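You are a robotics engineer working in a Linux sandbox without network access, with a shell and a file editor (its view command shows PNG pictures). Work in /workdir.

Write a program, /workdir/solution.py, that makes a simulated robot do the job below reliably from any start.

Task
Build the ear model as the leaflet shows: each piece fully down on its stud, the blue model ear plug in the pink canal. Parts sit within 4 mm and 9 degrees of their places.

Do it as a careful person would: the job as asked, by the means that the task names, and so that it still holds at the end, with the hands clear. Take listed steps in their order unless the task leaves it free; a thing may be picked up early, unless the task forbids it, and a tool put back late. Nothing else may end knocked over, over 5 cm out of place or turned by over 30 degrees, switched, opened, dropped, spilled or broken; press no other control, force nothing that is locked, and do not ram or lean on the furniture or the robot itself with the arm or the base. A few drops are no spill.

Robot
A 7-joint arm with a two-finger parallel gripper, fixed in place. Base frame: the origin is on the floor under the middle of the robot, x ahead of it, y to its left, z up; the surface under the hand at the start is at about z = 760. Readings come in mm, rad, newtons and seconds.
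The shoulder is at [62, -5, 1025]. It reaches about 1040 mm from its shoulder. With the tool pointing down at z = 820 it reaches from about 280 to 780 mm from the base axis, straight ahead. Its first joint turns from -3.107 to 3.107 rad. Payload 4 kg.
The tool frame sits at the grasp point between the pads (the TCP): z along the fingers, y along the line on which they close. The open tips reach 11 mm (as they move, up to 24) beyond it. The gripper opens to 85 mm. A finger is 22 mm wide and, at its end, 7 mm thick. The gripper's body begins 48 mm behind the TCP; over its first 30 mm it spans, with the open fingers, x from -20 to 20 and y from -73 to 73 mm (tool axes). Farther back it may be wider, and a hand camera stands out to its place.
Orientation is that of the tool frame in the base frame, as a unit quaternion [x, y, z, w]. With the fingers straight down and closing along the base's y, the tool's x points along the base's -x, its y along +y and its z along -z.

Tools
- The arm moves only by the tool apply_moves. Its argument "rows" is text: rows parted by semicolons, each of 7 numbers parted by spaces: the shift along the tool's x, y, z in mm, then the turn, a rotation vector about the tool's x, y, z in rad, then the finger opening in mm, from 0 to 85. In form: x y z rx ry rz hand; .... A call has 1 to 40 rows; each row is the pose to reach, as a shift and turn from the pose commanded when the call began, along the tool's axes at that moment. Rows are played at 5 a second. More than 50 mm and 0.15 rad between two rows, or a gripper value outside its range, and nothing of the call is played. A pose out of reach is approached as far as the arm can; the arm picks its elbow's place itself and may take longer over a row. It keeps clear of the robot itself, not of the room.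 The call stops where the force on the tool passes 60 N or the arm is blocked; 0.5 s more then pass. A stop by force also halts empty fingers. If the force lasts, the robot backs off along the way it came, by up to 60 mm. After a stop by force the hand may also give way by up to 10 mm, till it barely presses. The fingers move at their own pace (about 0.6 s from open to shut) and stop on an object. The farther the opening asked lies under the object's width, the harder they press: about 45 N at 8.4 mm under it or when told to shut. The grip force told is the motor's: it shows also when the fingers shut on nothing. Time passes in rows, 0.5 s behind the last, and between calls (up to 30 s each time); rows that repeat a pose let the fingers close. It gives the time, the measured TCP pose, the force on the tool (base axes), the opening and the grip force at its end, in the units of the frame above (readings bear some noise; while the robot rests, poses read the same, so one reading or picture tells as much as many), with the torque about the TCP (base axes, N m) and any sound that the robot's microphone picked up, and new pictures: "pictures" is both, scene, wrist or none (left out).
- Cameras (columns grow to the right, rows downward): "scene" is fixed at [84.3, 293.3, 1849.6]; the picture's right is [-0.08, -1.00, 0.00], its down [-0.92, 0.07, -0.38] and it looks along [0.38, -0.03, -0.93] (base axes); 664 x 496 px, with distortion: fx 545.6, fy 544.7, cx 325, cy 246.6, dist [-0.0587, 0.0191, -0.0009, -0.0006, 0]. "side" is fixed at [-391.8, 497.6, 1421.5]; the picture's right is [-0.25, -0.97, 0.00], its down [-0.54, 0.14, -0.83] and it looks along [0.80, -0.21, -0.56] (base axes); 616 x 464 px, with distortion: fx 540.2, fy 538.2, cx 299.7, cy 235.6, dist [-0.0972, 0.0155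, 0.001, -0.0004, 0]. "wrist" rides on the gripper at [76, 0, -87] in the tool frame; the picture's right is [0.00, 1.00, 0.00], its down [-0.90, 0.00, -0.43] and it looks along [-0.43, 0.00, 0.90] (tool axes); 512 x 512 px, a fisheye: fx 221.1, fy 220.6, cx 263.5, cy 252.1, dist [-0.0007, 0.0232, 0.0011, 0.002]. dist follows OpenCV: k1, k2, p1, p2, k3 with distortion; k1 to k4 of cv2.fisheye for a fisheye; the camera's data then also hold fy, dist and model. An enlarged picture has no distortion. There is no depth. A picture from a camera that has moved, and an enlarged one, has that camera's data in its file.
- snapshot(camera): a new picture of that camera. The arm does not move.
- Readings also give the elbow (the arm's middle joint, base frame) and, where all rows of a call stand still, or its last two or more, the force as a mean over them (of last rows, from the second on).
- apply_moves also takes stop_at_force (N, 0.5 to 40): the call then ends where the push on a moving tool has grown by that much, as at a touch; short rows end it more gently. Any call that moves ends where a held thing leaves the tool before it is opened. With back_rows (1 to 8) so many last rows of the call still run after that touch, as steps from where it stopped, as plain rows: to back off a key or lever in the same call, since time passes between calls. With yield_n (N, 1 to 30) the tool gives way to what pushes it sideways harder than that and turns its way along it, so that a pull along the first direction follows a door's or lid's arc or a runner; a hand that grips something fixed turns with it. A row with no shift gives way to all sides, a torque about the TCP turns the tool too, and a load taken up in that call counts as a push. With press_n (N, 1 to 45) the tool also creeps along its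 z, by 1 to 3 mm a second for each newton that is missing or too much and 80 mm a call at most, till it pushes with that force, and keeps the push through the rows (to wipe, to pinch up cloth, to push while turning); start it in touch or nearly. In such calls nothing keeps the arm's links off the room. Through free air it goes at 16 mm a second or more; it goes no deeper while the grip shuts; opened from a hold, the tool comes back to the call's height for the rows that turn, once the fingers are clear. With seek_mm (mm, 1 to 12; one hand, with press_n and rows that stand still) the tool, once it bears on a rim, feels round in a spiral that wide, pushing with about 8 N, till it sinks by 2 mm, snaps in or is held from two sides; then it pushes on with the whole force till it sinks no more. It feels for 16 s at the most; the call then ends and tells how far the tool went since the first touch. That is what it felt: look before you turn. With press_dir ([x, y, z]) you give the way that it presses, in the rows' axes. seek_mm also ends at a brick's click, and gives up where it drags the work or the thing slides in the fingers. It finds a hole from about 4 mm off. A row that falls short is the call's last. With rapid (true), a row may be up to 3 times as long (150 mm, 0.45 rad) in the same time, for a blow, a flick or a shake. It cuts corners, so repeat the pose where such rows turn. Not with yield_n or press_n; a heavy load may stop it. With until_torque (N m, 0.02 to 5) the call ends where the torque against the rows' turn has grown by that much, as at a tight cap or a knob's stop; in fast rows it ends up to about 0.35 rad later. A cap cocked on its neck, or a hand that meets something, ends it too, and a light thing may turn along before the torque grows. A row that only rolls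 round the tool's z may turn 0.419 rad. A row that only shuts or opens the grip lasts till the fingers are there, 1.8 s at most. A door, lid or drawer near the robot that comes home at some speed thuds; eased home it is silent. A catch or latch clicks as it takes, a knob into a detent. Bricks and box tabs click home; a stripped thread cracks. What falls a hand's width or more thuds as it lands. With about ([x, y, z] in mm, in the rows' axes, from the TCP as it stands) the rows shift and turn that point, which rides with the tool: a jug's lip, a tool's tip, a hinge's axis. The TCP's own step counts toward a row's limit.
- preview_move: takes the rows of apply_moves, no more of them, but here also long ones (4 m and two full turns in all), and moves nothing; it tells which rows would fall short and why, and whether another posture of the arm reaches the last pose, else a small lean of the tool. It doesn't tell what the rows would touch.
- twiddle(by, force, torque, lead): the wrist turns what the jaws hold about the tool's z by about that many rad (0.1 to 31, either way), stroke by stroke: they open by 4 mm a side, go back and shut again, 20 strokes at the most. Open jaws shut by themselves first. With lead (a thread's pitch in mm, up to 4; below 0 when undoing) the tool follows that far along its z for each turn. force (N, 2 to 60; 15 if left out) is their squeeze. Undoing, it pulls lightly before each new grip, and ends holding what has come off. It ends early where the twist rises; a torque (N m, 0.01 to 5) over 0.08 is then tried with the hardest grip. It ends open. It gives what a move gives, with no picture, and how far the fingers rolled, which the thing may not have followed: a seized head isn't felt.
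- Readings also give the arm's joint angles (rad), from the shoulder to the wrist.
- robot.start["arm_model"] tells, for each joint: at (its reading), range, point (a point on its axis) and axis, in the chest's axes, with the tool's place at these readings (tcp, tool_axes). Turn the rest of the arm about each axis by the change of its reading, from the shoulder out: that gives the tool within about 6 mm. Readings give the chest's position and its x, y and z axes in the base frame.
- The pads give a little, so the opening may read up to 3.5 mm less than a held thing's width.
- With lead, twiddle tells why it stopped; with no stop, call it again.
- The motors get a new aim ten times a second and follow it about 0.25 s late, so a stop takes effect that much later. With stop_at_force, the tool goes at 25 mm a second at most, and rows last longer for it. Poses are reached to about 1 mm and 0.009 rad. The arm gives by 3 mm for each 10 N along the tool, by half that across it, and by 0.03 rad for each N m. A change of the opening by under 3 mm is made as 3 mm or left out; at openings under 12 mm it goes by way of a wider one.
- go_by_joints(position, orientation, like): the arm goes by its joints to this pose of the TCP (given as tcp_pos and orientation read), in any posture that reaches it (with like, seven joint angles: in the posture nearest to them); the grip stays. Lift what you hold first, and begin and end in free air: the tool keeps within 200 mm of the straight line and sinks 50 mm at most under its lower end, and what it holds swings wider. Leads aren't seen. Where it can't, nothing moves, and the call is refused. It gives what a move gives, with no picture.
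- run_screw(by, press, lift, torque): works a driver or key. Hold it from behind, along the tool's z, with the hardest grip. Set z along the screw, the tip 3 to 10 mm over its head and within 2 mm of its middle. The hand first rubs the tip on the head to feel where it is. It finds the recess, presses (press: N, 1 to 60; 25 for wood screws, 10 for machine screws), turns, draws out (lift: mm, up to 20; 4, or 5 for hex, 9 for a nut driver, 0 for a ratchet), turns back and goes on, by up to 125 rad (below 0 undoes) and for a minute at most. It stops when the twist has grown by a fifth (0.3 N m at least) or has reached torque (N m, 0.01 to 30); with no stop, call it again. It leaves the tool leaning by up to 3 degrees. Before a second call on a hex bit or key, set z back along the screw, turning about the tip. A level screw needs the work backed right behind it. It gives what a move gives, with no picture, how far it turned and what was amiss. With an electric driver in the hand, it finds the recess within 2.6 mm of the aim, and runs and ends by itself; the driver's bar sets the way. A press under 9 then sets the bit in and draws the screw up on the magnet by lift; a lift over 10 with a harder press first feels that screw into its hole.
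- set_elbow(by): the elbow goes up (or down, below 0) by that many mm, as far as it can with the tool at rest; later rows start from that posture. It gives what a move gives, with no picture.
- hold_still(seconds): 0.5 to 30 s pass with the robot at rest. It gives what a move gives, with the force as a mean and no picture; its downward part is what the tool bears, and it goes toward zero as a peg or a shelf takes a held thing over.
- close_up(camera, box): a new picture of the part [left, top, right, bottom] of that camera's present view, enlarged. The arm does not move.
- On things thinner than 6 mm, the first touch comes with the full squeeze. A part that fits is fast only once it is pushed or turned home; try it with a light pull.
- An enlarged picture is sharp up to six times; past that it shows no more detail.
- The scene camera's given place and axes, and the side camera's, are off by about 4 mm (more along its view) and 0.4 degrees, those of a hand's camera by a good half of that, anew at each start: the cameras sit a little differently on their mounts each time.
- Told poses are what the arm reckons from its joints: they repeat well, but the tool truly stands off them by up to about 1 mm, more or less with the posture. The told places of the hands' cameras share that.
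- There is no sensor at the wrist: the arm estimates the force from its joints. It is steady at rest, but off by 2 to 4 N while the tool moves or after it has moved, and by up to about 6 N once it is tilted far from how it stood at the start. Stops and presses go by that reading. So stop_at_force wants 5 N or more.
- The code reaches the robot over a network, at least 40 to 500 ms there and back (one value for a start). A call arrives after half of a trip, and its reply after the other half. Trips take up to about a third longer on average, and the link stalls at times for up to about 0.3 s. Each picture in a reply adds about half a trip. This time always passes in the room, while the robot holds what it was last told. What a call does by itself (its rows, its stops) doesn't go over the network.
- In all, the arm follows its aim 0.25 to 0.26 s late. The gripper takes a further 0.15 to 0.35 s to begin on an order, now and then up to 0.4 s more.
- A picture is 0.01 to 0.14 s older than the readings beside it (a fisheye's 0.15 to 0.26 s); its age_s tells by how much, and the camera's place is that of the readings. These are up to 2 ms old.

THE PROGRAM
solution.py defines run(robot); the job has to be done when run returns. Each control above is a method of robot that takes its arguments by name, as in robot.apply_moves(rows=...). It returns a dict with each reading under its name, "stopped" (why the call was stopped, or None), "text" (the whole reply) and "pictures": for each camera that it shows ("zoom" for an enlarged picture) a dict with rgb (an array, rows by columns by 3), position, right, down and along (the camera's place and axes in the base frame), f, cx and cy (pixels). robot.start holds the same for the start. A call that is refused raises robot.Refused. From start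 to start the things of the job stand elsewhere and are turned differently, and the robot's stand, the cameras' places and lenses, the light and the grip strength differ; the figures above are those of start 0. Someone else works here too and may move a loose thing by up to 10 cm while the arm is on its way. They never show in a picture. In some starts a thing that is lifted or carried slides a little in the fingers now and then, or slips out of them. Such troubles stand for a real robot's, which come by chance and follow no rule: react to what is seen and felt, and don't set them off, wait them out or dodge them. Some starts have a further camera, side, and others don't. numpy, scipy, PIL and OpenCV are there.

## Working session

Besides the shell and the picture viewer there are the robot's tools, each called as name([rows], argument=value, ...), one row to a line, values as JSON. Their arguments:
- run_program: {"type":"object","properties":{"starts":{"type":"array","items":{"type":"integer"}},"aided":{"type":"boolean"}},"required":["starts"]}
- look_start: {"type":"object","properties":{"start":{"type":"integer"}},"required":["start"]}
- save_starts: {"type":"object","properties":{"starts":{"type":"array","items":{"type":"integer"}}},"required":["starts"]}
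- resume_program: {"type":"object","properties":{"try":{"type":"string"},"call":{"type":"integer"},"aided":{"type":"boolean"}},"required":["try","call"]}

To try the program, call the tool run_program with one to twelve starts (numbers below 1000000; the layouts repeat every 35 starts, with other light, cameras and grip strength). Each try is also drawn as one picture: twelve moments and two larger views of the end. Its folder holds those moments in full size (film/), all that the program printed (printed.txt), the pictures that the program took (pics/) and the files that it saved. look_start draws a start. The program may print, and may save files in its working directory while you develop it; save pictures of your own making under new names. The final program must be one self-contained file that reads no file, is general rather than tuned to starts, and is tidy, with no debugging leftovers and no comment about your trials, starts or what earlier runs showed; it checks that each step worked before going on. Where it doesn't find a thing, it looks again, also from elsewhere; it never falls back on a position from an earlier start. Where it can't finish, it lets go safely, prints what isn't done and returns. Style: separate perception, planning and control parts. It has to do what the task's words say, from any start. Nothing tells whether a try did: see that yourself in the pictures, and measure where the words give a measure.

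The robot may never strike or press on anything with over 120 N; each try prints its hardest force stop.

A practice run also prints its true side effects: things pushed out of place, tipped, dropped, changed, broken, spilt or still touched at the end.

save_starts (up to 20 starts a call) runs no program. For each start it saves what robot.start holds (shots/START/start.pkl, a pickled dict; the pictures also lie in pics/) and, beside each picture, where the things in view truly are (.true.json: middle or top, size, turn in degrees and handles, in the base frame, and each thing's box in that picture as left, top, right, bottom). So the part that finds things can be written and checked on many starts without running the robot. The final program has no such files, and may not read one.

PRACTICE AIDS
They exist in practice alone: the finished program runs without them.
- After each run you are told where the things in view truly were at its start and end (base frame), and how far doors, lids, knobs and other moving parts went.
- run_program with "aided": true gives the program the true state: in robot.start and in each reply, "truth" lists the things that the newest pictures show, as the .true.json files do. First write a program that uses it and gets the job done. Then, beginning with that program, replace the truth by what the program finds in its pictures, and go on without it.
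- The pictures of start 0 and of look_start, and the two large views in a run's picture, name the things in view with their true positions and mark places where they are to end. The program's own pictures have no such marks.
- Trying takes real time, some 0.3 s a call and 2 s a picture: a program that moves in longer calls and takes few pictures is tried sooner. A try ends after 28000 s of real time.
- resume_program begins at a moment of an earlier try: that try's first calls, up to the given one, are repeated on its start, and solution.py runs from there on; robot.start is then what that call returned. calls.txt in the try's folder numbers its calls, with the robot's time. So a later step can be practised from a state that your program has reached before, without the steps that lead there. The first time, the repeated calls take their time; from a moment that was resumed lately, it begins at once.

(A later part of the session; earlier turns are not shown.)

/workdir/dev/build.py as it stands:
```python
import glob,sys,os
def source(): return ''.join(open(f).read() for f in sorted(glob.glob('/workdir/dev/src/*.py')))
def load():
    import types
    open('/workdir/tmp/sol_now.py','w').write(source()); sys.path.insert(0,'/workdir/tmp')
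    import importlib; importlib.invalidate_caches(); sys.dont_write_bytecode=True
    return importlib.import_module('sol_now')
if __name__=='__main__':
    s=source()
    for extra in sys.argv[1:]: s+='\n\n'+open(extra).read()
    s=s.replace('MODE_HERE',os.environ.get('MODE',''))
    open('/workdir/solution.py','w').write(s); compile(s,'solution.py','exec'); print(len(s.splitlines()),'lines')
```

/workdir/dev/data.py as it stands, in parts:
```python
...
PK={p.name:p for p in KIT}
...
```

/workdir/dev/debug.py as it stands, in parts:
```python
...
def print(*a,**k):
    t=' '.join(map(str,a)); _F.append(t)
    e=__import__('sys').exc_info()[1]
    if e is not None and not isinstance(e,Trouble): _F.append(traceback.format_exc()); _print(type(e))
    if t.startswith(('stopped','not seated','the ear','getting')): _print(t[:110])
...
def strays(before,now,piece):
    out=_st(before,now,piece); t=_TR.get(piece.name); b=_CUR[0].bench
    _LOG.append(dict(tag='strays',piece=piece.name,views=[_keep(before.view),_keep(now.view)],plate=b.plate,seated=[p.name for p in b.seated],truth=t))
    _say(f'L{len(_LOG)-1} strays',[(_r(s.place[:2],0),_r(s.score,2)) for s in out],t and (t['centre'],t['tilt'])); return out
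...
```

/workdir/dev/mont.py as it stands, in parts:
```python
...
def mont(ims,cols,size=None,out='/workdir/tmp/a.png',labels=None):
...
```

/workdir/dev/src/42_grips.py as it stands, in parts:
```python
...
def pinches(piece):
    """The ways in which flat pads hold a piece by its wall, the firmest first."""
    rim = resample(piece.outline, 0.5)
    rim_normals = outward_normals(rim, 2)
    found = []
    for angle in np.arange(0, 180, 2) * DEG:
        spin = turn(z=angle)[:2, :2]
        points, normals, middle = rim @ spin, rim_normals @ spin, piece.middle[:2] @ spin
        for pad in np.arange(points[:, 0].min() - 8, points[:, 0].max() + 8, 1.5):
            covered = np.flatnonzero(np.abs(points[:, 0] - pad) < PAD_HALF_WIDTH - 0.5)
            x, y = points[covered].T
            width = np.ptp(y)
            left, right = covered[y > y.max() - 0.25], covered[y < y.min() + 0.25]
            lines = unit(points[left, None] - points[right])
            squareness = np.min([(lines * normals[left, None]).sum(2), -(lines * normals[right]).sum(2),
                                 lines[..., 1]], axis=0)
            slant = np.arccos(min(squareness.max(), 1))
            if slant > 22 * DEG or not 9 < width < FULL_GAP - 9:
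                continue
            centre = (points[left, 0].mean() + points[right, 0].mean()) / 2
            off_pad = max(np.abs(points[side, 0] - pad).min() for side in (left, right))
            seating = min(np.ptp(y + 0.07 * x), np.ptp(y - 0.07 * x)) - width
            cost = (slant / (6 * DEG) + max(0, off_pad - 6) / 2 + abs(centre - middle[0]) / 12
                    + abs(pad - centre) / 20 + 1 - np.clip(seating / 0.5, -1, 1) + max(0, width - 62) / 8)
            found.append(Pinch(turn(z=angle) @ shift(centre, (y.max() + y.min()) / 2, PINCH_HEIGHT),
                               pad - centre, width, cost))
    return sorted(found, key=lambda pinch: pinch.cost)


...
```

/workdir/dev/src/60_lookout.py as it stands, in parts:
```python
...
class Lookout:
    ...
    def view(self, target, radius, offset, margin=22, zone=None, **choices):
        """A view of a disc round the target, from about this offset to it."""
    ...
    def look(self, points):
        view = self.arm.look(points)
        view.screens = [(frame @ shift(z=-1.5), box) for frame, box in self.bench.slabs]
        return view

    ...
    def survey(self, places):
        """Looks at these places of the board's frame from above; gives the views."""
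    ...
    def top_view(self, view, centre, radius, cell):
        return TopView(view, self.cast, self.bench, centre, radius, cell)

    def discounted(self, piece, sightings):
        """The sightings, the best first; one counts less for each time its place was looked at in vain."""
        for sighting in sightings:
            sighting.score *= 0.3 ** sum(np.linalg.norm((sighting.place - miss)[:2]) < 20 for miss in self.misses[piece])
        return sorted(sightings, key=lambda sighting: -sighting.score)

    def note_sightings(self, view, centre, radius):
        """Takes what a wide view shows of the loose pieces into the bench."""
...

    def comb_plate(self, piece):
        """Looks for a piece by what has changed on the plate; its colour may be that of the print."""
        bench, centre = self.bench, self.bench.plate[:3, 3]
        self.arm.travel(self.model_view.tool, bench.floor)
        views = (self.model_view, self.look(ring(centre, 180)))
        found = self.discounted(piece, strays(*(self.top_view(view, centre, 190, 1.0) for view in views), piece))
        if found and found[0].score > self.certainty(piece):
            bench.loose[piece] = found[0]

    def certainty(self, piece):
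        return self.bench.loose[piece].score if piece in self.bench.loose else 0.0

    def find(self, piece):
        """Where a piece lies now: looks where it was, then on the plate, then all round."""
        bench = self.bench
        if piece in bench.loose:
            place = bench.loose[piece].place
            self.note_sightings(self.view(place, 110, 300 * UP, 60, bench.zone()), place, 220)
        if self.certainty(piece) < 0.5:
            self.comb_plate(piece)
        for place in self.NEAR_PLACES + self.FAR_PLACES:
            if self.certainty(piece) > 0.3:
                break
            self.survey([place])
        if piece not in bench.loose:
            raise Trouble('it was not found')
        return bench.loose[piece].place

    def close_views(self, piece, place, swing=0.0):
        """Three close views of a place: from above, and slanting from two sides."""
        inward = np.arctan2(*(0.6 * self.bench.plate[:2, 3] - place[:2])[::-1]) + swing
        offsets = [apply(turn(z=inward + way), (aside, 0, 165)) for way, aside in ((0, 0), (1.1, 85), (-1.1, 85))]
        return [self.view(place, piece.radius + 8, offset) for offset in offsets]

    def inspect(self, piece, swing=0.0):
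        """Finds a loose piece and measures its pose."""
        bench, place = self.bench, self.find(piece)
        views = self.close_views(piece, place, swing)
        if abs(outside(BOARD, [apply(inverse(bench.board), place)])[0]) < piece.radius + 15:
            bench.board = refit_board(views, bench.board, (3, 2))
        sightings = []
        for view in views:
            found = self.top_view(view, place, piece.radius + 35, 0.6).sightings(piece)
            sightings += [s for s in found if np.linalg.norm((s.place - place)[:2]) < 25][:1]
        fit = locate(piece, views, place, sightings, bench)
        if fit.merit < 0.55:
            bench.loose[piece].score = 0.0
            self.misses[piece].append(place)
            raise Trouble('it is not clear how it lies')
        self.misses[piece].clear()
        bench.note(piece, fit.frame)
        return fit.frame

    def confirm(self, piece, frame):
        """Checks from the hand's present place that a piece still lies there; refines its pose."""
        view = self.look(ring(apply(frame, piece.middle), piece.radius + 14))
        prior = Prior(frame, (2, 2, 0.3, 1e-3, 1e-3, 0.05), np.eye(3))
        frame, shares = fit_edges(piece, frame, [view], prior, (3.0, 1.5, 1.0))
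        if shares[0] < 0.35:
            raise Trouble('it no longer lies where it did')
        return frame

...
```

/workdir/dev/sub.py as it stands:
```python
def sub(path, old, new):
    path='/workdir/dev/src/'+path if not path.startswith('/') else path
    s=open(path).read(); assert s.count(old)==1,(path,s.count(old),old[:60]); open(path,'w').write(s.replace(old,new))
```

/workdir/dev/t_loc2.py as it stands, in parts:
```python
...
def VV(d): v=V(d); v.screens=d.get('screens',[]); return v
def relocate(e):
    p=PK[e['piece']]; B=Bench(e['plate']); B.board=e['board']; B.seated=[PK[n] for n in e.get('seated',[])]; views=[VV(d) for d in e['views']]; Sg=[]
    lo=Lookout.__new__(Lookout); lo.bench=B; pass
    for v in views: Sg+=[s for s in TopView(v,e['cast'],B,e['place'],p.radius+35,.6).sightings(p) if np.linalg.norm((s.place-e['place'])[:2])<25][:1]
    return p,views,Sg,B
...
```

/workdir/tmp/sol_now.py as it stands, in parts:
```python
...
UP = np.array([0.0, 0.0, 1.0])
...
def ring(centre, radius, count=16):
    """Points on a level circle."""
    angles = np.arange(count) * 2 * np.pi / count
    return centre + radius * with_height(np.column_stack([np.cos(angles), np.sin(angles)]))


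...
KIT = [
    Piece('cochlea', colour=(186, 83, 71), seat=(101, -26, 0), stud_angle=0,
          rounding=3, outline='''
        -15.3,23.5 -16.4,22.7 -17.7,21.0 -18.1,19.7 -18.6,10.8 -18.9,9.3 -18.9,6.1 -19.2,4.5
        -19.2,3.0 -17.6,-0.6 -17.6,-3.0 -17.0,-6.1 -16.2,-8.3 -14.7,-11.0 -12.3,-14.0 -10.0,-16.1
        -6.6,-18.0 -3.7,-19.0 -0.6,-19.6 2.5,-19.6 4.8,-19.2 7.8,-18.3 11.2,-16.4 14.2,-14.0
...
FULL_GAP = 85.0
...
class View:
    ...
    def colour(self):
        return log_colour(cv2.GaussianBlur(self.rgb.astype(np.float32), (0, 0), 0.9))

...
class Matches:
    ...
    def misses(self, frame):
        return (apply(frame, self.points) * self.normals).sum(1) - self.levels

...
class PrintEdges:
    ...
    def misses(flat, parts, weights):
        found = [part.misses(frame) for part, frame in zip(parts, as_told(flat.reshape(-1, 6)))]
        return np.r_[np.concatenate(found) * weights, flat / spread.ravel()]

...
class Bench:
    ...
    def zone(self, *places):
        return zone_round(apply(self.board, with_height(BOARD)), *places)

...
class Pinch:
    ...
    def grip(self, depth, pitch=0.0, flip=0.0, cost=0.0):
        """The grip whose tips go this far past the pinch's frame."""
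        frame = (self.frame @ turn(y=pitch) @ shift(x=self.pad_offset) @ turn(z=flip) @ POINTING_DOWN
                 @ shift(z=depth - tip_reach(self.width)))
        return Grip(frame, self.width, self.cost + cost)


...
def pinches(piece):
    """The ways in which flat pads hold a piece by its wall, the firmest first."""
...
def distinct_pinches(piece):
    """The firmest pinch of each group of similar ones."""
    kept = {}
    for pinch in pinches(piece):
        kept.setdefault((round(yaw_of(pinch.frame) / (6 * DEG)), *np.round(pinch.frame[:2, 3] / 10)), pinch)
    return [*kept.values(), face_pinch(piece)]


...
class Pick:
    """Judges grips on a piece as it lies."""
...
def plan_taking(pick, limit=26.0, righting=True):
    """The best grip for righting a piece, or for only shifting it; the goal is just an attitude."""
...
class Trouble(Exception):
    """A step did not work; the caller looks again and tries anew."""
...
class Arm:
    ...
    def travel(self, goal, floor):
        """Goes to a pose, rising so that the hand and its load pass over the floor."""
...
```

```bash
cd /workdir; for s in 124 125; do echo == $s; awk '/anvil bone: seated/{f=1} f' runs/019_start$s/dbg.txt | cut -c1-200 | head -60; done; echo == 123;  awk '/wide canal piece: seated/{f=1} f' runs/019_start123/dbg.txt | cut -c1-200 | head -24
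```

```text
== 124
anvil bone: seated
   . #329 L39 locate hammer bone 0.77 at [573.0, 271.0, 769.0] tilt 93 sight [0.98, 0.98, 0.93] | truth d[0.0, -0.2, 0.5] tilt 93/94 dyaw -7.0
   . #332 L40 confirm [0.79] d[-0.1, 0.6, 0.0] r[-0.0, -0.0, -0.5] | truth d[0.0, 0.3, 0.5] tilt 93/94 dyaw -7.5
   . #336 take w 45.1 gap 44.8 open 61 lean 3 cost 15.9 goal tilt 36 t=411
   . #338 feel left [0.3, 0.9, 5.1] F [4.4, -1.5, 1.4] stopped in row 11: the force on the tool
   . #341 lay at [521.0, -182.0, 773.0] tilt 36
hammer bone: laid on the board for a better grip
   . #353 L41 locate hammer bone 0.95 at [521.0, -182.0, 767.0] tilt 0 sight [0.96, 0.95, 0.92] | truth d[-0.7, -0.7, -0.5] tilt 0/0 dyaw -0.1
   . #358 L42 confirm [0.04] d[-0.0, 0.1, -0.0] r[-0.0, -0.0, -0.2] | truth d[-13.7, 56.4, -0.5] tilt 0/0 dyaw -9.3
   . #358 take w 45.8 gap 61.9 open 62 lean 0 cost 3.5 goal tilt 0 t=443
hammer bone: it no longer lies where it did
   . L43 plate 0.78 n667 d[-0.6, -0.1, -0.5] r[-0.0, 0.0, -0.1]
   . #370 L44 locate hammer bone 0.96 at [533.0, -241.0, 767.0] tilt 0 sight [0.94, 0.94, 0.94] | truth d[-0.7, -0.5, -0.4] tilt 0/0 dyaw 0.5
   . #375 L45 confirm [0.98] d[0.2, -0.0, 0.0] r[-0.0, -0.0, -0.1] | truth d[-0.5, -0.5, -0.4] tilt 0/0 dyaw 0.4
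   . #381 take w 45.8 gap 45.6 open 62 lean 0 cost 3.5 goal tilt 0 t=467
   . DROP hammer bone [454.0, 64.0, 845.0]
hammer bone: dropped for the test
   . L46 plate 0.64 n659 d[-0.4, 0.2, -0.6] r[-0.0, -0.0, 0.1]
   . L47 strays [([452.0, 69.0], 0.83), ([402.0, -197.0], 0.51), ([458.0, -160.0], 0.28)] ([453.0, 66.0, 791.0], 0)
   . #401 L48 locate hammer bone 0.40 at [441.0, 67.0, 782.0] tilt 0 sight [] | truth d[-0.4, -0.6, -0.3] tilt 0/0 dyaw -0.8
hammer bone: it is not clear how it lies
   . L49 plate 0.75 n711 d[-0.8, 0.6, -0.6] r[-0.0, -0.0, -0.0]
   . L50 strays [([451.0, 70.0], 0.83)] ([453.0, 66.0, 791.0], 0)
   . #475 L51 locate hammer bone 0.14 at [285.0, 274.0, 760.0] tilt 0 sight [0.2, 0.03] | truth d[-157.0, 205.1, -21.8] tilt 0/0 dyaw -9.9
hammer bone: it is not clear how it lies
   . L52 plate 0.78 n666 d[0.1, 0.1, -0.5] r[-0.0, -0.0, -0.0]
   . L53 strays [([451.0, 69.0], 0.83)] ([453.0, 66.0, 791.0], 0)
   . #543 L54 locate hammer bone 0.00 at [0.0, 0.0, 0.0] tilt 0 sight [] | truth d[-453.8, -77.9, -781.9] tilt 0/0 dyaw -88.0
hammer bone: it is not clear how it lies
   . L55 plate 0.79 n670 d[-0.5, -0.1, -0.2] r[-0.0, -0.0, -0.1]
   . L56 strays [([451.0, 69.0], 0.83)] ([453.0, 66.0, 791.0], 0)
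   . #615 L57 locate hammer bone 0.00 at [0.0, 0.0, 0.0] tilt 0 sight [] | truth d[-453.8, -77.9, -781.9] tilt 0/0 dyaw -88.0
hammer bone: it is not clear how it lies
   . L58 plate 0.63 n659 d[-0.1, 0.3, -0.5] r[-0.0, -0.0, -0.0]
   . L59 strays [([451.0, 70.0], 0.83)] ([453.0, 66.0, 791.0], 0)
   . #685 L60 locate hammer bone 0.00 at [0.0, 0.0, 0.0] tilt 0 sight [] | truth d[-453.8, -77.9, -781.9] tilt 0/0 dyaw -88.0
hammer bone: it is not clear how it lies
   . L61 plate 0.80 n668 d[-0.1, -0.0, -0.5] r[-0.0, -0.0, 0.0]
   . L62 strays [([451.0, 69.0], 0.84)] ([453.0, 66.0, 791.0], 0)
   . #753 L63 locate hammer bone 0.00 at [0.0, 0.0, 0.0] tilt 0 sight [] | truth d[-453.8, -77.9, -781.9] tilt 0/0 dyaw -88.0
hammer bone: it is not clear how it lies
   . L64 plate 0.79 n664 d[-0.2, 0.0, -0.6] r[-0.0, -0.0, 0.0]
   . L65 strays [([452.0, 69.0], 0.83)] ([453.0, 66.0, 791.0], 0)
   . #819 L66 locate hammer bone 0.00 at [0.0, 0.0, 0.0] tilt 0 sight [] | truth d[-453.8, -77.9, -781.9] tilt 0/0 dyaw -88.0
hammer bone: it is not clear how it lies
   . L67 plate 0.81 n666 d[0.1, -0.3, -0.2] r[-0.0, -0.0, -0.1]
   . L68 strays [([451.0, 69.0], 0.83)] ([453.0, 66.0, 791.0], 0)
   . #893 L69 locate hammer bone 0.00 at [0.0, 0.0, 0.0] tilt 0 sight [] | truth d[-453.8, -77.9, -781.9] tilt 0/0 dyaw -88.0
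hammer bone: it is not clear how it lies
   . L70 plate 0.79 n669 d[-0.4, 0.3, -0.6] r[-0.0, -0.0, 0.0]
   . L71 strays [([451.0, 69.0], 0.83)] ([453.0, 66.0, 791.0], 0)
   . #959 L72 locate hammer bone 0.00 at [0.0, 0.0, 0.0] tilt 0 sight [] | truth d[-453.8, -77.9, -781.9] tilt 0/0 dyaw -88.0
hammer bone: it is not clear how it lies
   . L73 plate 0.66 n668 d[1.0, 0.2, -0.2] r[-0.0, -0.0, 0.0]
   . L74 strays [([451.0, 69.0], 0.83)] ([453.0, 66.0, 791.0], 0)
   . #1029 L75 locate hammer bone 0.00 at [0.0, 0.0, 0.0] tilt 0 sight [] | truth d[-453.8, -77.9, -781.9] tilt 0/0 dyaw -88.0
hammer bone: it is not clear how it lies
   . L76 plate 0.64 n661 d[-0.2, 0.1, -0.5] r[-0.0, -0.0, -0.1]
   . L77 strays [([452.0, 69.0], 0.83)] ([453.0, 66.0, 791.0], 0)
   . #1103 L78 locate hammer bone 0.00 at [0.0, 0.0, 0.0] tilt 0 sight [] | truth d[-453.8, -77.9, -781.9] tilt 0/0 dyaw -88.0
== 125
anvil bone: seated
   . #448 L54 locate hammer bone 0.97 at [180.0, 438.0, 768.0] tilt 0 sight [0.97, 0.94, 0.95] | truth d[-0.3, -0.5, 0.5] tilt 0/0 dyaw 0.2
   . #453 L55 confirm [0.93] d[0.5, 0.2, -0.1] r[-0.0, 0.0, -0.1] | truth d[0.2, -0.3, 0.5] tilt 0/0 dyaw 0.0
   . #459 take w 45.8 gap 45.6 open 62 lean 0 cost 3.3 goal tilt 0 t=563
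   . DROP hammer bone [386.0, 389.0, 845.0]
hammer bone: dropped for the test
   . L56 plate 0.64 n699 d[0.3, -0.0, -0.3] r[-0.0, -0.0, 0.0]
   . L57 strays [([387.0, 397.0], 0.85)] ([389.0, 388.0, 791.0], 0)
   . #477 L58 locate hammer bone 0.54 at [383.0, 398.0, 782.0] tilt 0 sight [] | truth d[-0.3, -0.2, -0.0] tilt 0/0 dyaw 0.3
   . #480 L59 confirm [0.52] d[0.1, -0.0, -0.0] r[-0.0, 0.0, 0.0] | truth d[-0.2, -0.2, -0.0] tilt 0/0 dyaw 0.3
   . #486 take w 45.8 gap 45.6 open 62 lean 0 cost 3.3 goal tilt 0 t=610
   . DROP hammer bone [498.0, 234.0, 846.0]
hammer bone: dropped for the test
   . L60 plate 0.69 n677 d[-0.4, -0.8, -0.4] r[-0.0, -0.0, -0.0]
   . L61 strays [([501.0, 232.0], 0.84)] ([495.0, 232.0, 803.0], 44)
   . #506 L62 locate hammer bone 0.80 at [495.0, 238.0, 790.0] tilt 43 sight [0.88, 0.84] | truth d[-0.5, 0.0, 0.5] tilt 43/44 dyaw -0.7
hammer bone: there is no way to grip it
   . L63 plate 0.76 n655 d[0.2, -0.2, -0.4] r[-0.0, -0.0, -0.0]
   . L64 strays [([500.0, 231.0], 0.84)] ([495.0, 232.0, 803.0], 44)
   . #522 L65 locate hammer bone 0.83 at [495.0, 239.0, 789.0] tilt 43 sight [] | truth d[-0.5, 0.1, -0.1] tilt 43/44 dyaw -0.6
hammer bone: there is no way to grip it
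   . L66 plate 0.64 n688 d[0.3, -0.4, -0.1] r[0.0, 0.0, -0.0]
   . L67 strays [([501.0, 230.0], 0.84)] ([495.0, 232.0, 803.0], 44)
   . #538 L68 locate hammer bone 0.85 at [495.0, 238.0, 790.0] tilt 43 sight [0.88, 0.88] | truth d[-0.6, -0.1, 0.3] tilt 43/44 dyaw -0.4
hammer bone: there is no way to grip it
   . L69 plate 0.76 n655 d[0.3, -0.3, -0.4] r[-0.0, -0.0, -0.0]
   . L70 strays [([500.0, 230.0], 0.84)] ([495.0, 232.0, 803.0], 44)
   . #554 L71 locate hammer bone 0.69 at [495.0, 240.0, 791.0] tilt 40 sight [0.67] | truth d[-0.7, 0.6, 1.1] tilt 40/44 dyaw -3.1
hammer bone: there is no way to grip it
   . L72 plate 0.63 n685 d[0.1, 0.1, -0.1] r[0.0, 0.0, -0.0]
   . L73 strays [([501.0, 231.0], 0.84)] ([495.0, 232.0, 803.0], 44)
   . #570 L74 locate hammer bone 0.86 at [495.0, 238.0, 790.0] tilt 43 sight [0.88, 0.85] | truth d[-0.5, -0.2, 0.4] tilt 43/44 dyaw -0.6
hammer bone: there is no way to grip it
   . L75 plate 0.76 n658 d[0.5, -0.1, -0.4] r[-0.0, -0.0, -0.0]
   . L76 strays [([500.0, 230.0], 0.84)] ([495.0, 232.0, 803.0], 44)
   . #586 L77 locate hammer bone 0.69 at [494.0, 240.0, 792.0] tilt 39 sight [0.62] | truth d[-0.9, 0.7, 1.8] tilt 39/44 dyaw -3.3
hammer bone: there is no way to grip it
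   . L78 plate 0.63 n688 d[0.1, -0.0, -0.1] r[0.0, 0.0, 0.0]
   . L79 strays [([501.0, 232.0], 0.84)] ([495.0, 232.0, 803.0], 44)
   . #602 L80 locate hammer bone 0.87 at [495.0, 238.0, 790.0] tilt 43 sight [0.88, 0.86] | truth d[-0.6, -0.0, 0.6] tilt 43/44 dyaw -0.4
hammer bone: there is no way to grip it
   . L81 plate 0.76 n652 d[0.4, -0.5, -0.3] r[-0.0, -0.0, -0.0]
   . L82 strays [([500.0, 230.0], 0.84)] ([495.0, 232.0, 803.0], 44)
   . #618 L83 locate hammer bone 0.75 at [495.0, 239.0, 789.0] tilt 43 sight [0.64] | truth d[-0.7, 0.2, -0.4] tilt 43/44 dyaw -0.6
hammer bone: there is no way to grip it
   . L84 plate 0.65 n681 d[0.3, -0.1, -0.0] r[0.0, 0.0, -0.0]
   . L85 strays [([500.0, 231.0], 0.84)] ([495.0, 232.0, 803.0], 44)
   . #634 L86 locate hammer bone 0.86 at [495.0, 239.0, 790.0] tilt 43 sight [0.32, 0.88] | truth d[-0.6, 0.1, 0.4] tilt 43/44 dyaw -0.4
hammer bone: there is no way to grip it
   . L87 plate 0.77 n654 d[0.2, -0.3, -0.3] r[0.0, -0.0, -0.0]
   . L88 strays [([501.0, 231.0], 0.84)] ([495.0, 232.0, 803.0], 44)
   . #650 L89 locate hammer bone 0.88 at [495.0, 238.0, 790.0] tilt 43 sight [0.64] | truth d[-0.7, -0.1, 0.1] tilt 43/44 dyaw -0.5
hammer bone: there is no way to grip it
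   . L90 plate 0.65 n684 d[-0.0, -0.4, 0.1] r[0.0, 0.0, -0.0]
   . L91 strays [([501.0, 230.0], 0.84)] ([495.0, 232.0, 803.0], 44)
   . #666 L92 locate hammer bone 0.86 at [495.0, 238.0, 790.0] tilt 43 sight [0.88, 0.84] | truth d[-0.6, -0.0, 0.7] tilt 43/44 dyaw -0.6
hammer bone: there is no way to grip it
   . L93 plate 0.76 n655 d[0.1, -0.1, -0.3] r[-0.0, -0.0, -0.0]
   . L94 strays [([501.0, 230.0], 0.84)] ([495.0, 232.0, 803.0], 44)
   . #682 L95 locate hammer bone 0.68 at [495.0, 240.0, 791.0] tilt 39 sight [0.56] | truth d[-0.7, 0.5, 1.4] tilt 39/44 dyaw -3.3
== 123
wide canal piece: seated
   . #1041 L125 locate outer ear 0.82 at [510.0, -92.0, 768.0] tilt 0 sight [0.9, 0.92, 0.85] | truth d[0.2, -0.8, 0.9] tilt 0/0 dyaw 0.3
   . #1046 L126 confirm [0.84] d[-0.1, -0.1, -0.2] r[-0.0, -0.0, -0.1] | truth d[0.1, -0.9, 0.7] tilt 0/0 dyaw 0.3
   . #1052 take w 52.0 gap 51.9 open 68 lean 0 cost 5.8 goal tilt 0 t=1534
   . DROP outer ear [301.0, -156.0, 847.0]
outer ear: dropped for the test
   . L127 plate 0.72 n337 d[0.1, 0.3, -0.4] r[-0.0, -0.0, -0.0]
   . L128 strays [] ([-6.0, -205.0, 57.0], 174)
   . #1132 L129 locate outer ear 0.00 at [0.0, 0.0, 0.0] tilt 0 sight [] | truth d[3.3, 206.8, -45.0] tilt 0/174 dyaw -107.0
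outer ear: it is not clear how it lies
   . L130 plate 0.74 n338 d[0.4, 0.1, -0.4] r[-0.0, -0.0, 0.0]
   . L131 strays [] ([-6.0, -205.0, 57.0], 174)
   . #1208 L132 locate outer ear 0.00 at [0.0, 0.0, 0.0] tilt 0 sight [] | truth d[3.3, 206.8, -45.0] tilt 0/174 dyaw -107.0
outer ear: it is not clear how it lies
   . L133 plate 0.62 n354 d[-0.1, 0.3, -0.2] r[-0.0, -0.0, -0.1]
   . L134 strays [] ([-6.0, -205.0, 57.0], 174)
   . #1284 L135 locate outer ear 0.00 at [0.0, 0.0, 0.0] tilt 0 sight [] | truth d[3.3, 206.8, -45.0] tilt 0/174 dyaw -107.0
outer ear: it is not clear how it lies
   . L136 plate 0.74 n337 d[0.3, 0.3, -0.3] r[-0.0, -0.0, 0.0]
   . L137 strays [] ([-6.0, -205.0, 57.0], 174)
   . #1360 L138 locate outer ear 0.00 at [0.0, 0.0, 0.0] tilt 0 sight [] | truth d[3.3, 206.8, -45.0] tilt 0/174 dyaw -107.0
outer ear: it is not clear how it lies
   . L139 plate 0.63 n391 d[0.5, 0.0, -0.2] r[0.0, -0.0, -0.0]
   . L140 strays [] ([-6.0, -205.0, 57.0], 174)
```

```bash
cd /workdir; cat dev/data.py; cat dev/mont.py; rm -f tmp/a.png; cat > dev/t_show.py <<'EOF'
import sys; sys.path.insert(0,'/workdir/dev')
from t_loc2 import *
ims=[];lab=[]
for spec in sys.argv[1:]:
    run,i=spec.split(':'); L=pickle.load(open(f'/workdir/runs/{run}/log.pkl','rb')); e=L[int(i)]
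    p=PK[e['piece']]
    for d in e['views']:
        v=VV(d); ims.append(v.rgb[...,::-1].copy()); lab.append(spec[-7:])
mont(ims,3,(400,400),labels=lab)
EOF
python dev/t_show.py 019_start124:48 019_start125:62
```

```text
import sys; sys.path.insert(0,'/workdir/dev')
import build,time,pickle,json,glob; S=build.load()
from sol_now import *
from mont import mont
PK={p.name:p for p in KIT}
def V(d): return View(d['picture'],d['camera'],d['tool'],d['gap'])
def logs(pat='runs/010*'):
    for f in sorted(glob.glob(pat+'/log.pkl')): yield f.split('/')[1],pickle.load(open(f,'rb'))
import cv2,numpy as np,sys,glob,pickle
def mont(ims,cols,size=None,out='/workdir/tmp/a.png',labels=None):
    size=size or (ims[0].shape[1],ims[0].shape[0])
    o=[]
    for i,m in enumerate(ims):
        if m.ndim==2: m=cv2.cvtColor(m,cv2.COLOR_GRAY2BGR)
        s=min(size[0]/m.shape[1],size[1]/m.shape[0]); m=cv2.resize(m,(int(m.shape[1]*s),int(m.shape[0]*s)),interpolation=cv2.INTER_AREA if s<1 else cv2.INTER_LINEAR)
        c=np.zeros((size[1],size[0],3),np.uint8); c[:m.shape[0],:m.shape[1]]=m
        if labels: cv2.putText(c,str(labels[i]),(4,16),0,.5,(0,0,0),3); cv2.putText(c,str(labels[i]),(4,16),0,.5,(0,255,255),1)
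        o.append(c)
    while len(o)%cols: o.append(o[0]*0)
    cv2.imwrite(out,np.vstack([np.hstack(o[i:i+cols]) for i in range(0,len(o),cols)]))
if __name__=='__main__':
    L=pickle.load(open(sys.argv[1]+'/log.pkl','rb')); a,b,c,s=map(int,sys.argv[2:6]); L=L[a:b]
    mont([l['pic']['rgb'][...,::-1] for l in L],c,(s,s),out=sys.argv[6] if len(sys.argv)>6 else '/workdir/tmp/a.png',labels=[f"{a+i} {l['tag']} {l['pic']['f']:.0f}" for i,l in enumerate(L)])
```

View /workdir/tmp/a.png

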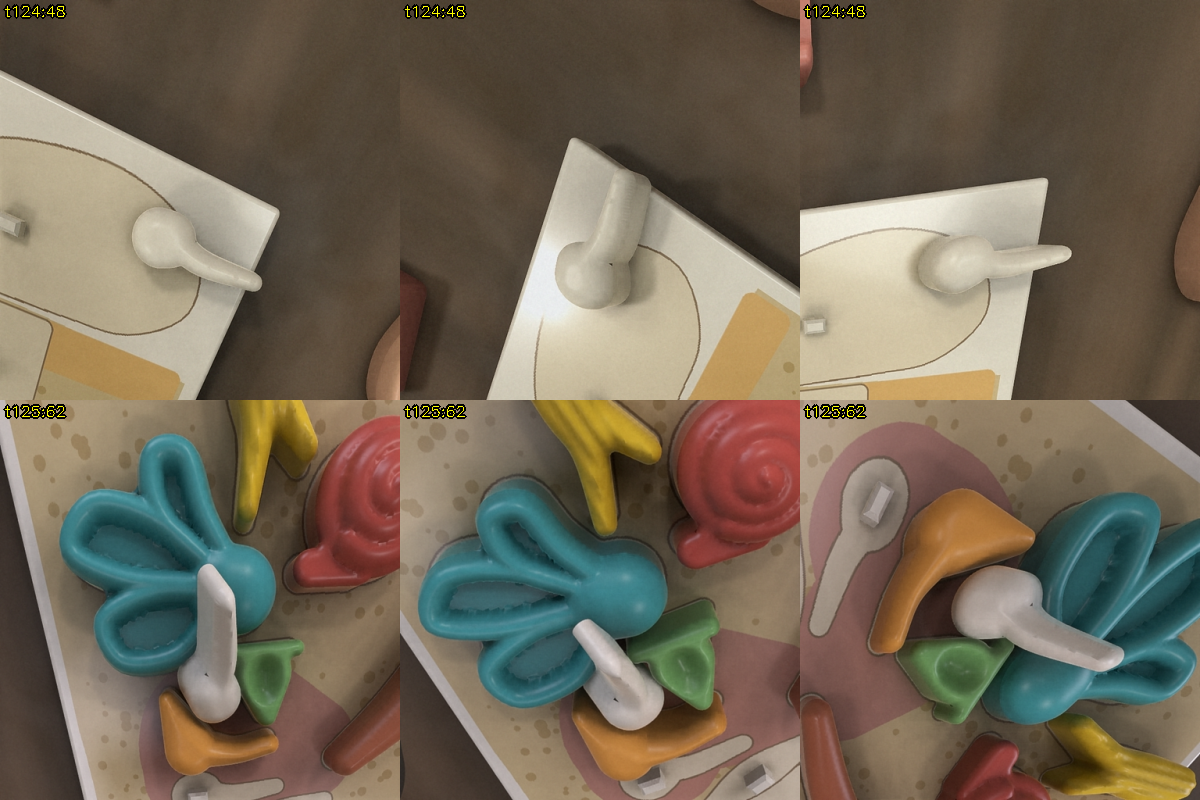

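```bash
cd /workdir; cat > dev/t_wedge.py <<'EOF'
import sys; sys.path.insert(0,'/workdir/dev')
from t_loc2 import *
L=pickle.load(open('/workdir/runs/019_start125/log.pkl','rb')); e=L[62]
p,views,Sg,B=relocate(e); F=e['fit']
print(np.round(p.outline.min(0),1),np.round(p.outline.max(0),1),np.round(p.middle,1))
print(np.round(p.outline[::2],1).tolist())
print([(round(q.width,1),round(q.cost,1),np.round(q.frame[:2,3]).tolist()) for q in distinct_pinches(p)])
for q in KIT:
    print(q.name,len(distinct_pinches(q)),round(min(x.width for x in pinches(q)),1))
pick=Pick(B,p,F)
for lim in (30,60,200):
    t=time.time(); r=plan_taking(pick,lim); print(lim,r and (r.cost,r.grip.width),time.time()-t)
    t=time.time(); r=plan_taking(pick,lim,False); print(lim,r and (r.cost,r.grip.width),time.time()-t)
EOF
OMP_NUM_THREADS=1 python dev/t_wedge.py
```

```text
[-10.  -34.8] [ 8.3 11. ] [-0.9 -6.8  8. ]
[[-1.8, 11.0], [-5.3, 9.9], [-8.2, 7.5], [-9.9, 4.2], [-9.9, -0.2], [-7.5, -5.1], [-5.6, -8.0], [-5.9, -16.1], [-3.5, -28.6], [-2.3, -33.7], [-0.1, -34.8], [1.7, -34.2], [2.7, -32.6], [2.2, -26.4], [1.9, -14.2], [3.1, -9.1], [7.6, -4.8], [8.3, 0.4], [7.5, 4.8], [5.1, 8.6], [1.8, 10.5]]
[(np.float64(17.9), np.float64(1.6), [-1.0, 1.0]), (np.float64(45.8), np.float64(1.7), [-1.0, -12.0]), (np.float64(18.1), np.float64(1.7), [-0.0, -2.0]), (np.float64(45.8), np.float64(1.7), [-1.0, -12.0]), (np.float64(18.1), np.float64(1.8), [-1.0, 1.0]), (np.float64(45.7), np.float64(1.9), [-0.0, -12.0]), (np.float64(18.1), np.float64(2.0), [-1.0, 0.0]), (np.float64(20.4), np.float64(2.1), [-1.0, 1.0]), (np.float64(18.0), np.float64(2.1), [-1.0, 1.0]), (np.float64(18.3), np.float64(2.2), [-1.0, 1.0]), (np.float64(20.0), np.float64(2.3), [-1.0, 1.0]), (np.float64(45.6), np.float64(2.3), [-0.0, -12.0]), (np.float64(20.1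), np.float64(2.4), [-1.0, 1.0]), (np.float64(20.3), np.float64(2.4), [-1.0, 0.0]), (np.float64(19.9), np.float64(2.5), [-1.0, 1.0]), (np.float64(19.7), np.float64(2.8), [-1.0, -1.0]), (np.float64(45.5), np.float64(3.0), [-1.0, -12.0]), (np.float64(18.3), np.float64(3.0), [-1.0, 1.0]), (np.float64(18.6), np.float64(3.0), [-1.0, 0.0]), (np.float64(19.4), np.float64(3.0), [-1.0, 1.0]), (np.float64(20.6), np.float64(3.3), [-1.0, 1.0]), (np.float64(19.3), np.float64(3.5), [-1.0, 1.0]), (np.float64(45.1), np.float64(3.8), [-0.0, -12.0]), (np.float64(17.9), np.float64(4.0), [1.0, -6.0]), (np.float64(44.7), np.float64(4.1), [-1.0, -12.0]), (np.float64(44.1), np.float64(4.6), [1.0, -12.0]), (np.float64(18.6), np.float64(4.7), [-1.0, 1.0]), (np.float64(43.6), np.float64(4.8), [-2.0, -12.0]), (np.float64(20.7), np.float64(4.8), [-0.0, 1.0]), (np.float64(18.9), np.float64(5.3), [-1.0, 1.0]), (np.float64(42.9), np.float64(5.5), [1.0, -12.0]), (np.float64(42.2), np.float64(5.8), [-2.0, -12.0]), (np.float64(19.0), np.float64(6.1), [-1.0, 2.0]), (np.float64(20.6), np.float64(6.6), [1.0, 1.0]), (np.float64(20.5), np.float64(7.2), [1.0, 1.0]), (np.float64(18.8), np.float64(7.4), [-2.0, 2.0]), (np.float64(16.6), np.float64(8.0), [-2.0, 5.0]), (np.float64(18.3), 9.0, [-1.0, -2.0])]
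cochlea 89 9.5
balance organ 136 18.2
throat tube 54 9.2
nerve 49 12.2
stirrup bone 54 17.8
anvil bone 43 9.2
hammer bone 38 16.6
eardrum 33 9.0
narrow canal piece 64 26.6
wide canal piece 83 41.7
outer ear 63 26.9
model ear plug 101 9.0
30 None 36.058030128479004
30 None 31.243983268737793
60 None 29.5037944316864
60 None 31.132001399993896
200 None 31.316506385803223
200 None 30.89742088317871
```

```bash
cd /workdir; python - <<'EOF'
import sys; sys.path.insert(0,'/workdir/dev')
from sub import sub
sub('42_grips.py','not 9 < width < FULL_GAP - 9','not 6 < width < FULL_GAP - 9')
sub('42_grips.py','+ max(0, width - 62) / 8)','+ max(0, width - 62) / 8\n                    + 3 * (width < 9))')
EOF
sed -i 's/for lim in (30,60,200)/for lim in (30,)/; /^print(np.round(p.outline\[::2/d; s/^print(\[(round(q.width,1),round(q.cost,1)\(.*\)distinct_pinches(p)\])/print([(float(round(q.width,1)),float(round(q.cost,1))\1distinct_pinches(p) if q.width<15])/' dev/t_wedge.py; OMP_NUM_THREADS=1 python dev/t_wedge.py
```

```text
[-10.  -34.8] [ 8.3 11. ] [-0.9 -6.8  8. ]
[(7.9, 5.7, [-2.0, -17.0]), (6.4, 5.8, [-1.0, -28.0]), (8.1, 5.8, [-2.0, -21.0]), (6.4, 6.4, [-1.0, -28.0]), (8.4, 7.0, [-2.0, -13.0]), (8.5, 7.2, [-2.0, -14.0]), (6.2, 8.0, [-0.0, -30.0]), (7.6, 8.0, [-1.0, -21.0]), (6.3, 9.7, [-0.0, -31.0]), (6.6, 10.3, [-0.0, -30.0]), (6.3, 10.8, [-0.0, -32.0]), (6.5, 11.0, [-0.0, -31.0]), (6.4, 12.0, [0.0, -31.0])]
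cochlea 89 9.5
balance organ 136 18.2
throat tube 54 9.2
nerve 61 6.0
stirrup bone 56 6.1
anvil bone 58 6.3
hammer bone 51 6.0
eardrum 43 6.0
narrow canal piece 64 26.6
wide canal piece 83 41.7
outer ear 63 26.9
model ear plug 108 7.5
30 (np.float64(9.691713857664144), np.float64(6.367815071873079)) 22.819396495819092
30 (np.float64(8.084237537988567), np.float64(6.367815071873079)) 25.109464168548584
```

```bash
cd /workdir; cat runs/01[6-9]*/dbg.txt | grep " confirm " | awk '{s=$5; gsub(/[\[\]]/,"",s); if (s+0<0.7) print}' | cut -c1-150; echo; cat runs/01[6-9]*/dbg.txt | grep " hand " | awk '{s=$5; gsub(/[\[\]]/,"",s); if (s+0<0.6) print}' | cut -c1-150 | head -40; echo; grep -h -v "^   \." runs/019_start12[23]/dbg.txt | grep -v seated$ | sort | uniq -c
```

```text
   . #198 L26 confirm [0.01] d[0.0, 0.0, -0.0] r[0.0, 0.0, -0.0] | truth d[-0.8, -78.3, 0.1] tilt 0/0 dyaw -7.6
   . #118 L10 confirm [0.69] d[-0.1, 0.8, -0.4] r[-0.0, -0.0, 2.5] | truth d[-0.3, 1.1, 0.6] tilt 148/149 dyaw 2.9
   . #196 L18 confirm [0.58] d[-1.1, 1.3, -0.3] r[-0.0, -0.0, 3.4] | truth d[-1.1, 0.9, 1.3] tilt 148/149 dyaw 4.3
   . #93 L8 confirm [0.06] d[0.7, 0.1, -0.0] r[-0.0, -0.0, -0.7] | truth d[-79.1, 12.0, 4.2] tilt 8/0 dyaw -3.7
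   . #430 L54 confirm [0.52] d[-0.1, -0.1, -0.0] r[-0.0, -0.0, 0.1] | truth d[0.3, 0.1, 0.5] tilt 0/0 dyaw 0.2
   . #616 L78 confirm [0.65] d[0.1, 0.0, 0.1] r[0.0, -0.0, 0.0] | truth d[0.6, 0.5, 1.2] tilt 93/93 dyaw 0.5
   . #667 L83 confirm [0.6] d[-0.3, -0.4, 0.1] r[-0.0, 0.0, 0.0] | truth d[0.4, -0.5, -0.2] tilt 16/15 dyaw 0.2
   . #360 L45 confirm [0.67] d[-0.4, 0.0, 0.0] r[-0.0, -0.0, -0.0] | truth d[-0.8, 0.3, -0.0] tilt 0/0 dyaw -0.2
   . #412 L52 confirm [0.69] d[-0.4, -0.2, -0.0] r[0.0, 0.0, -0.0] | truth d[-1.1, -0.0, -0.1] tilt 0/0 dyaw -0.0
   . #401 L52 confirm [0.5] d[0.2, 0.0, -0.0] r[0.0, 0.0, -0.0] | truth d[-0.4, 0.1, 0.0] tilt 0/0 dyaw -0.1
   . #436 L56 confirm [0.67] d[-0.0, -0.3, -0.0] r[0.0, 0.0, -0.0] | truth d[-0.1, 0.2, 0.5] tilt 0/0 dyaw 0.2
   . #550 L72 confirm [0.46] d[-0.5, -0.0, -0.0] r[-0.0, -0.0, -0.3] | truth d[6.4, 22.1, -9.2] tilt 0/84 dyaw 53.8
   . #730 L93 confirm [0.64] d[-0.1, 1.2, 0.2] r[0.0, -0.0, -1.1] | truth d[-0.1, 0.1, 0.7] tilt 95/93 dyaw -1.0
   . #876 L109 confirm [0.47] d[-0.4, 0.3, -0.0] r[-0.0, 0.0, -0.4] | truth d[-0.6, -0.2, -0.6] tilt 0/0 dyaw -0.4
   . #215 L22 confirm [0.05] d[-0.0, -0.2, 0.0] r[0.0, 0.0, 0.3] | truth d[-62.0, -54.0, -0.9] tilt 0/0 dyaw 0.9
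   . #682 L83 confirm [0.63] d[-0.1, 2.2, -0.1] r[-0.0, -0.0, 0.6] | truth d[0.4, 2.0, 0.9] tilt 178/180 dyaw 0.8
   . #732 L86 confirm [0.66] d[-0.1, 0.4, 0.1] r[-0.0, 0.0, -0.1] | truth d[0.4, -0.6, 0.7] tilt 90/90 dyaw -104.7
   . #1118 L129 confirm [0.64] d[-0.2, -0.8, -0.2] r[0.0, -0.0, 1.4] | truth d[0.0, -0.1, 0.5] tilt 93/93 dyaw 1.3
   . #61 L2 confirm [0.01] d[-0.2, -0.0, -0.0] r[0.0, -0.0, -0.0] | truth d[58.9, 3.4, 0.3] tilt 0/0 dyaw -2.2
   . #508 L61 confirm [0.54] d[0.3, -0.3, -0.0] r[-0.0, -0.0, 0.2] | truth d[0.2, -0.1, 0.3] tilt 0/0 dyaw 0.5
   . #358 L42 confirm [0.04] d[-0.0, 0.1, -0.0] r[-0.0, -0.0, -0.2] | truth d[-13.7, 56.4, -0.5] tilt 0/0 dyaw -9.3
   . #125 L10 confirm [0.06] d[-0.1, 0.2, -0.0] r[0.0, -0.0, -0.2] | truth d[4.0, 59.7, 4.5] tilt 8/0 dyaw 4.0
   . #480 L59 confirm [0.52] d[0.1, -0.0, -0.0] r[-0.0, 0.0, 0.0] | truth d[-0.2, -0.2, -0.0] tilt 0/0 dyaw 0.3

   . #412 L57 hand [0.54] d[-0.0, -0.0, -0.0] r[0.0, -0.4, -0.0] 
   . #381 L54 hand [0.53] d[0.0, -0.0, 0.1] r[0.0, -0.4, -0.1] 
   . #451 L60 hand [0.56] d[-0.0, -0.1, 0.1] r[0.0, -0.4, -0.0] 
   . #499 L64 hand [0.49] d[-0.1, -0.0, 0.1] r[0.0, -0.2, 0.0] 
   . #392 L47 hand [0.56] d[0.0, -0.0, 0.1] r[-0.0, -0.1, -1.5] 
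   . #511 L63 hand [0.55] d[0.0, 0.1, 0.2] r[0.0, -0.2, -0.3] 
   . #371 L45 hand [0.49] d[-0.1, -0.1, -0.1] r[-0.0, -0.1, 0.2] 
   . #523 L66 hand [0.56] d[0.0, -0.1, 0.1] r[0.1, -0.4, -0.2] 
   . #498 L61 hand [0.54] d[-0.1, -0.0, 0.0] r[0.0, 0.1, 0.0] 
   . #422 L56 hand [0.55] d[0.0, -0.0, 0.1] r[0.0, -0.3, -0.1] 
   . #323 L42 hand [0.53] d[-0.0, -0.0, 0.1] r[0.0, -0.1, -2.3] 
   . #425 L57 hand [0.58] d[-0.0, -0.0, 0.1] r[0.1, -0.3, -0.1] 
   . #359 L48 hand [0.56] d[0.1, -0.0, -0.1] r[0.1, -0.2, -1.5] 
   . #370 L50 hand [0.59] d[0.1, -0.0, -0.0] r[0.0, -0.3, -1.1] 
   . #449 L62 hand [0.58] d[-0.0, -0.1, -0.0] r[0.1, -0.3, 0.2] 
   . #148 L16 hand [0.46] d[-0.6, 0.3, -0.1] r[0.1, -0.0, -0.5] 
   . #159 L18 hand [0.44] d[-0.8, 0.4, -0.0] r[0.1, -0.1, -0.5] 
   . #170 L20 hand [0.44] d[-0.0, 0.4, -0.0] r[0.1, -0.0, -0.5] 
   . #515 L62 hand [0.59] d[-0.1, 0.0, 0.3] r[0.0, -0.8, -0.5] 
   . #867 L100 hand [0.59] d[-0.0, -0.1, 0.1] r[-0.0, -0.3, 0.2] 
   . #656 L78 hand [0.54] d[-0.1, -0.0, 0.1] r[-0.0, -0.5, -0.6] 
   . #927 L111 hand [0.57] d[-0.0, 0.0, 0.2] r[0.0, -0.2, -0.1] 

      1 balance organ: laid on the board for a better grip
      1 cochlea: it no longer lies where it did
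      1 cochlea: laid on the board for a better grip
      1 eardrum: a move ended early (stopped in row 8: the held thing left the tool; the commanded pose is now the measured one)
      1 eardrum: dropped for the test
      1 eardrum: laid on the board for a better grip
      1 hammer bone: a move ended early (stopped in row 2: the held thing left the tool; the commanded pose is now the measured one)
      1 hammer bone: a move ended early (stopped in row 3: the held thing left the tool; the commanded pose is now the measured one)
      1 hammer bone: a move ended early (stopped in row 5: the held thing left the tool; the commanded pose is now the measured one)
      6 hammer bone: dropped for the test
      5 hammer bone: laid on the board for a better grip
      1 model ear plug: dropped for the test
      1 model ear plug: laid on the board for a better grip
      6 narrow canal piece: dropped for the test
      7 narrow canal piece: laid on the board for a better grip
      1 nerve: it no longer lies where it did
      1 nerve: laid on the board for a better grip
      1 not seated: outer ear, model ear plug
      2 outer ear: dropped for the test
     15 outer ear: it is not clear how it lies
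      1 outer ear: laid on the board for a better grip
      1 the ear model is built
      2 wide canal piece: dropped for the test
      2 wide canal piece: laid on the board for a better grip
```

```bash
cd /workdir; python - <<'EOF'
import sys; sys.path.insert(0,'/workdir/dev')
from sub import sub
sub('60_lookout.py','''    def discounted(self, piece, sightings):
        """The sightings, the best first; one counts less for each time its place was looked at in vain."""
        for sighting in sightings:
            sighting.score *= 0.3 ** sum(np.linalg.norm((sighting.place - miss)[:2]) < 20 for miss in self.misses[piece])
''','''    def misses_at(self, piece, place):
        """How often a place was looked at in vain for a piece."""
        return sum(np.linalg.norm((place - miss)[:2]) < 20 for miss in self.misses[piece])

    def discounted(self, piece, sightings):
        """The sightings, the best first; one counts less for each miss at its place."""
        for sighting in sightings:
            sighting.score *= 0.55 ** self.misses_at(piece, sighting.place)
''')
s=open('/workdir/dev/src/60_lookout.py').read()
a=s.index('    def comb_plate'); b=s.index('    def close_views')
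new='''    def comb_plate(self, piece):
        """Sightings by what has changed on the plate, as a piece may have the print's colour."""
        centre = self.bench.plate[:3, 3]
        self.arm.travel(self.model_view.tool, self.bench.floor)
        tops = [self.top_view(view, centre, 190, 1.0) for view in (self.model_view, self.look(ring(centre, 180)))]
        return self.discounted(piece, strays(*tops, piece))

    def find(self, piece):
        """Where a piece lies now: looks where it was, then on the plate, then all round."""
        bench, changes = self.bench, []

        def likeliest():
            return max(filter(None, [bench.loose.get(piece), *changes]), key=lambda s: s.score, default=None)

        def sure(score):
            return likeliest() is not None and likeliest().score > score

        if piece in bench.loose:
            place = bench.loose[piece].place
            self.note_sightings(self.view(place, 110, 300 * UP, 60, bench.zone()), place, 220)
        if not sure(0.5):
            changes += self.comb_plate(piece)
        for place in self.NEAR_PLACES + self.FAR_PLACES:
            if not sure(0.3):
                self.survey([place])
        if likeliest() is None:
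            raise Trouble('it was not found')
        bench.loose[piece] = likeliest()
        return bench.loose[piece].place

'''
open('/workdir/dev/src/60_lookout.py','w').write(s[:a]+new+s[b:])
sub('60_lookout.py','''        if fit.merit < 0.55:
''','''        if fit.merit < max(0.55 - 0.06 * self.misses_at(piece, place), 0.42):
''')
sub('60_lookout.py','if shares[0] < 0.35:','if shares[0] < 0.25:')
EOF
MODE=drop python dev/build.py dev/debug.py
```

```text
2576 lines
```

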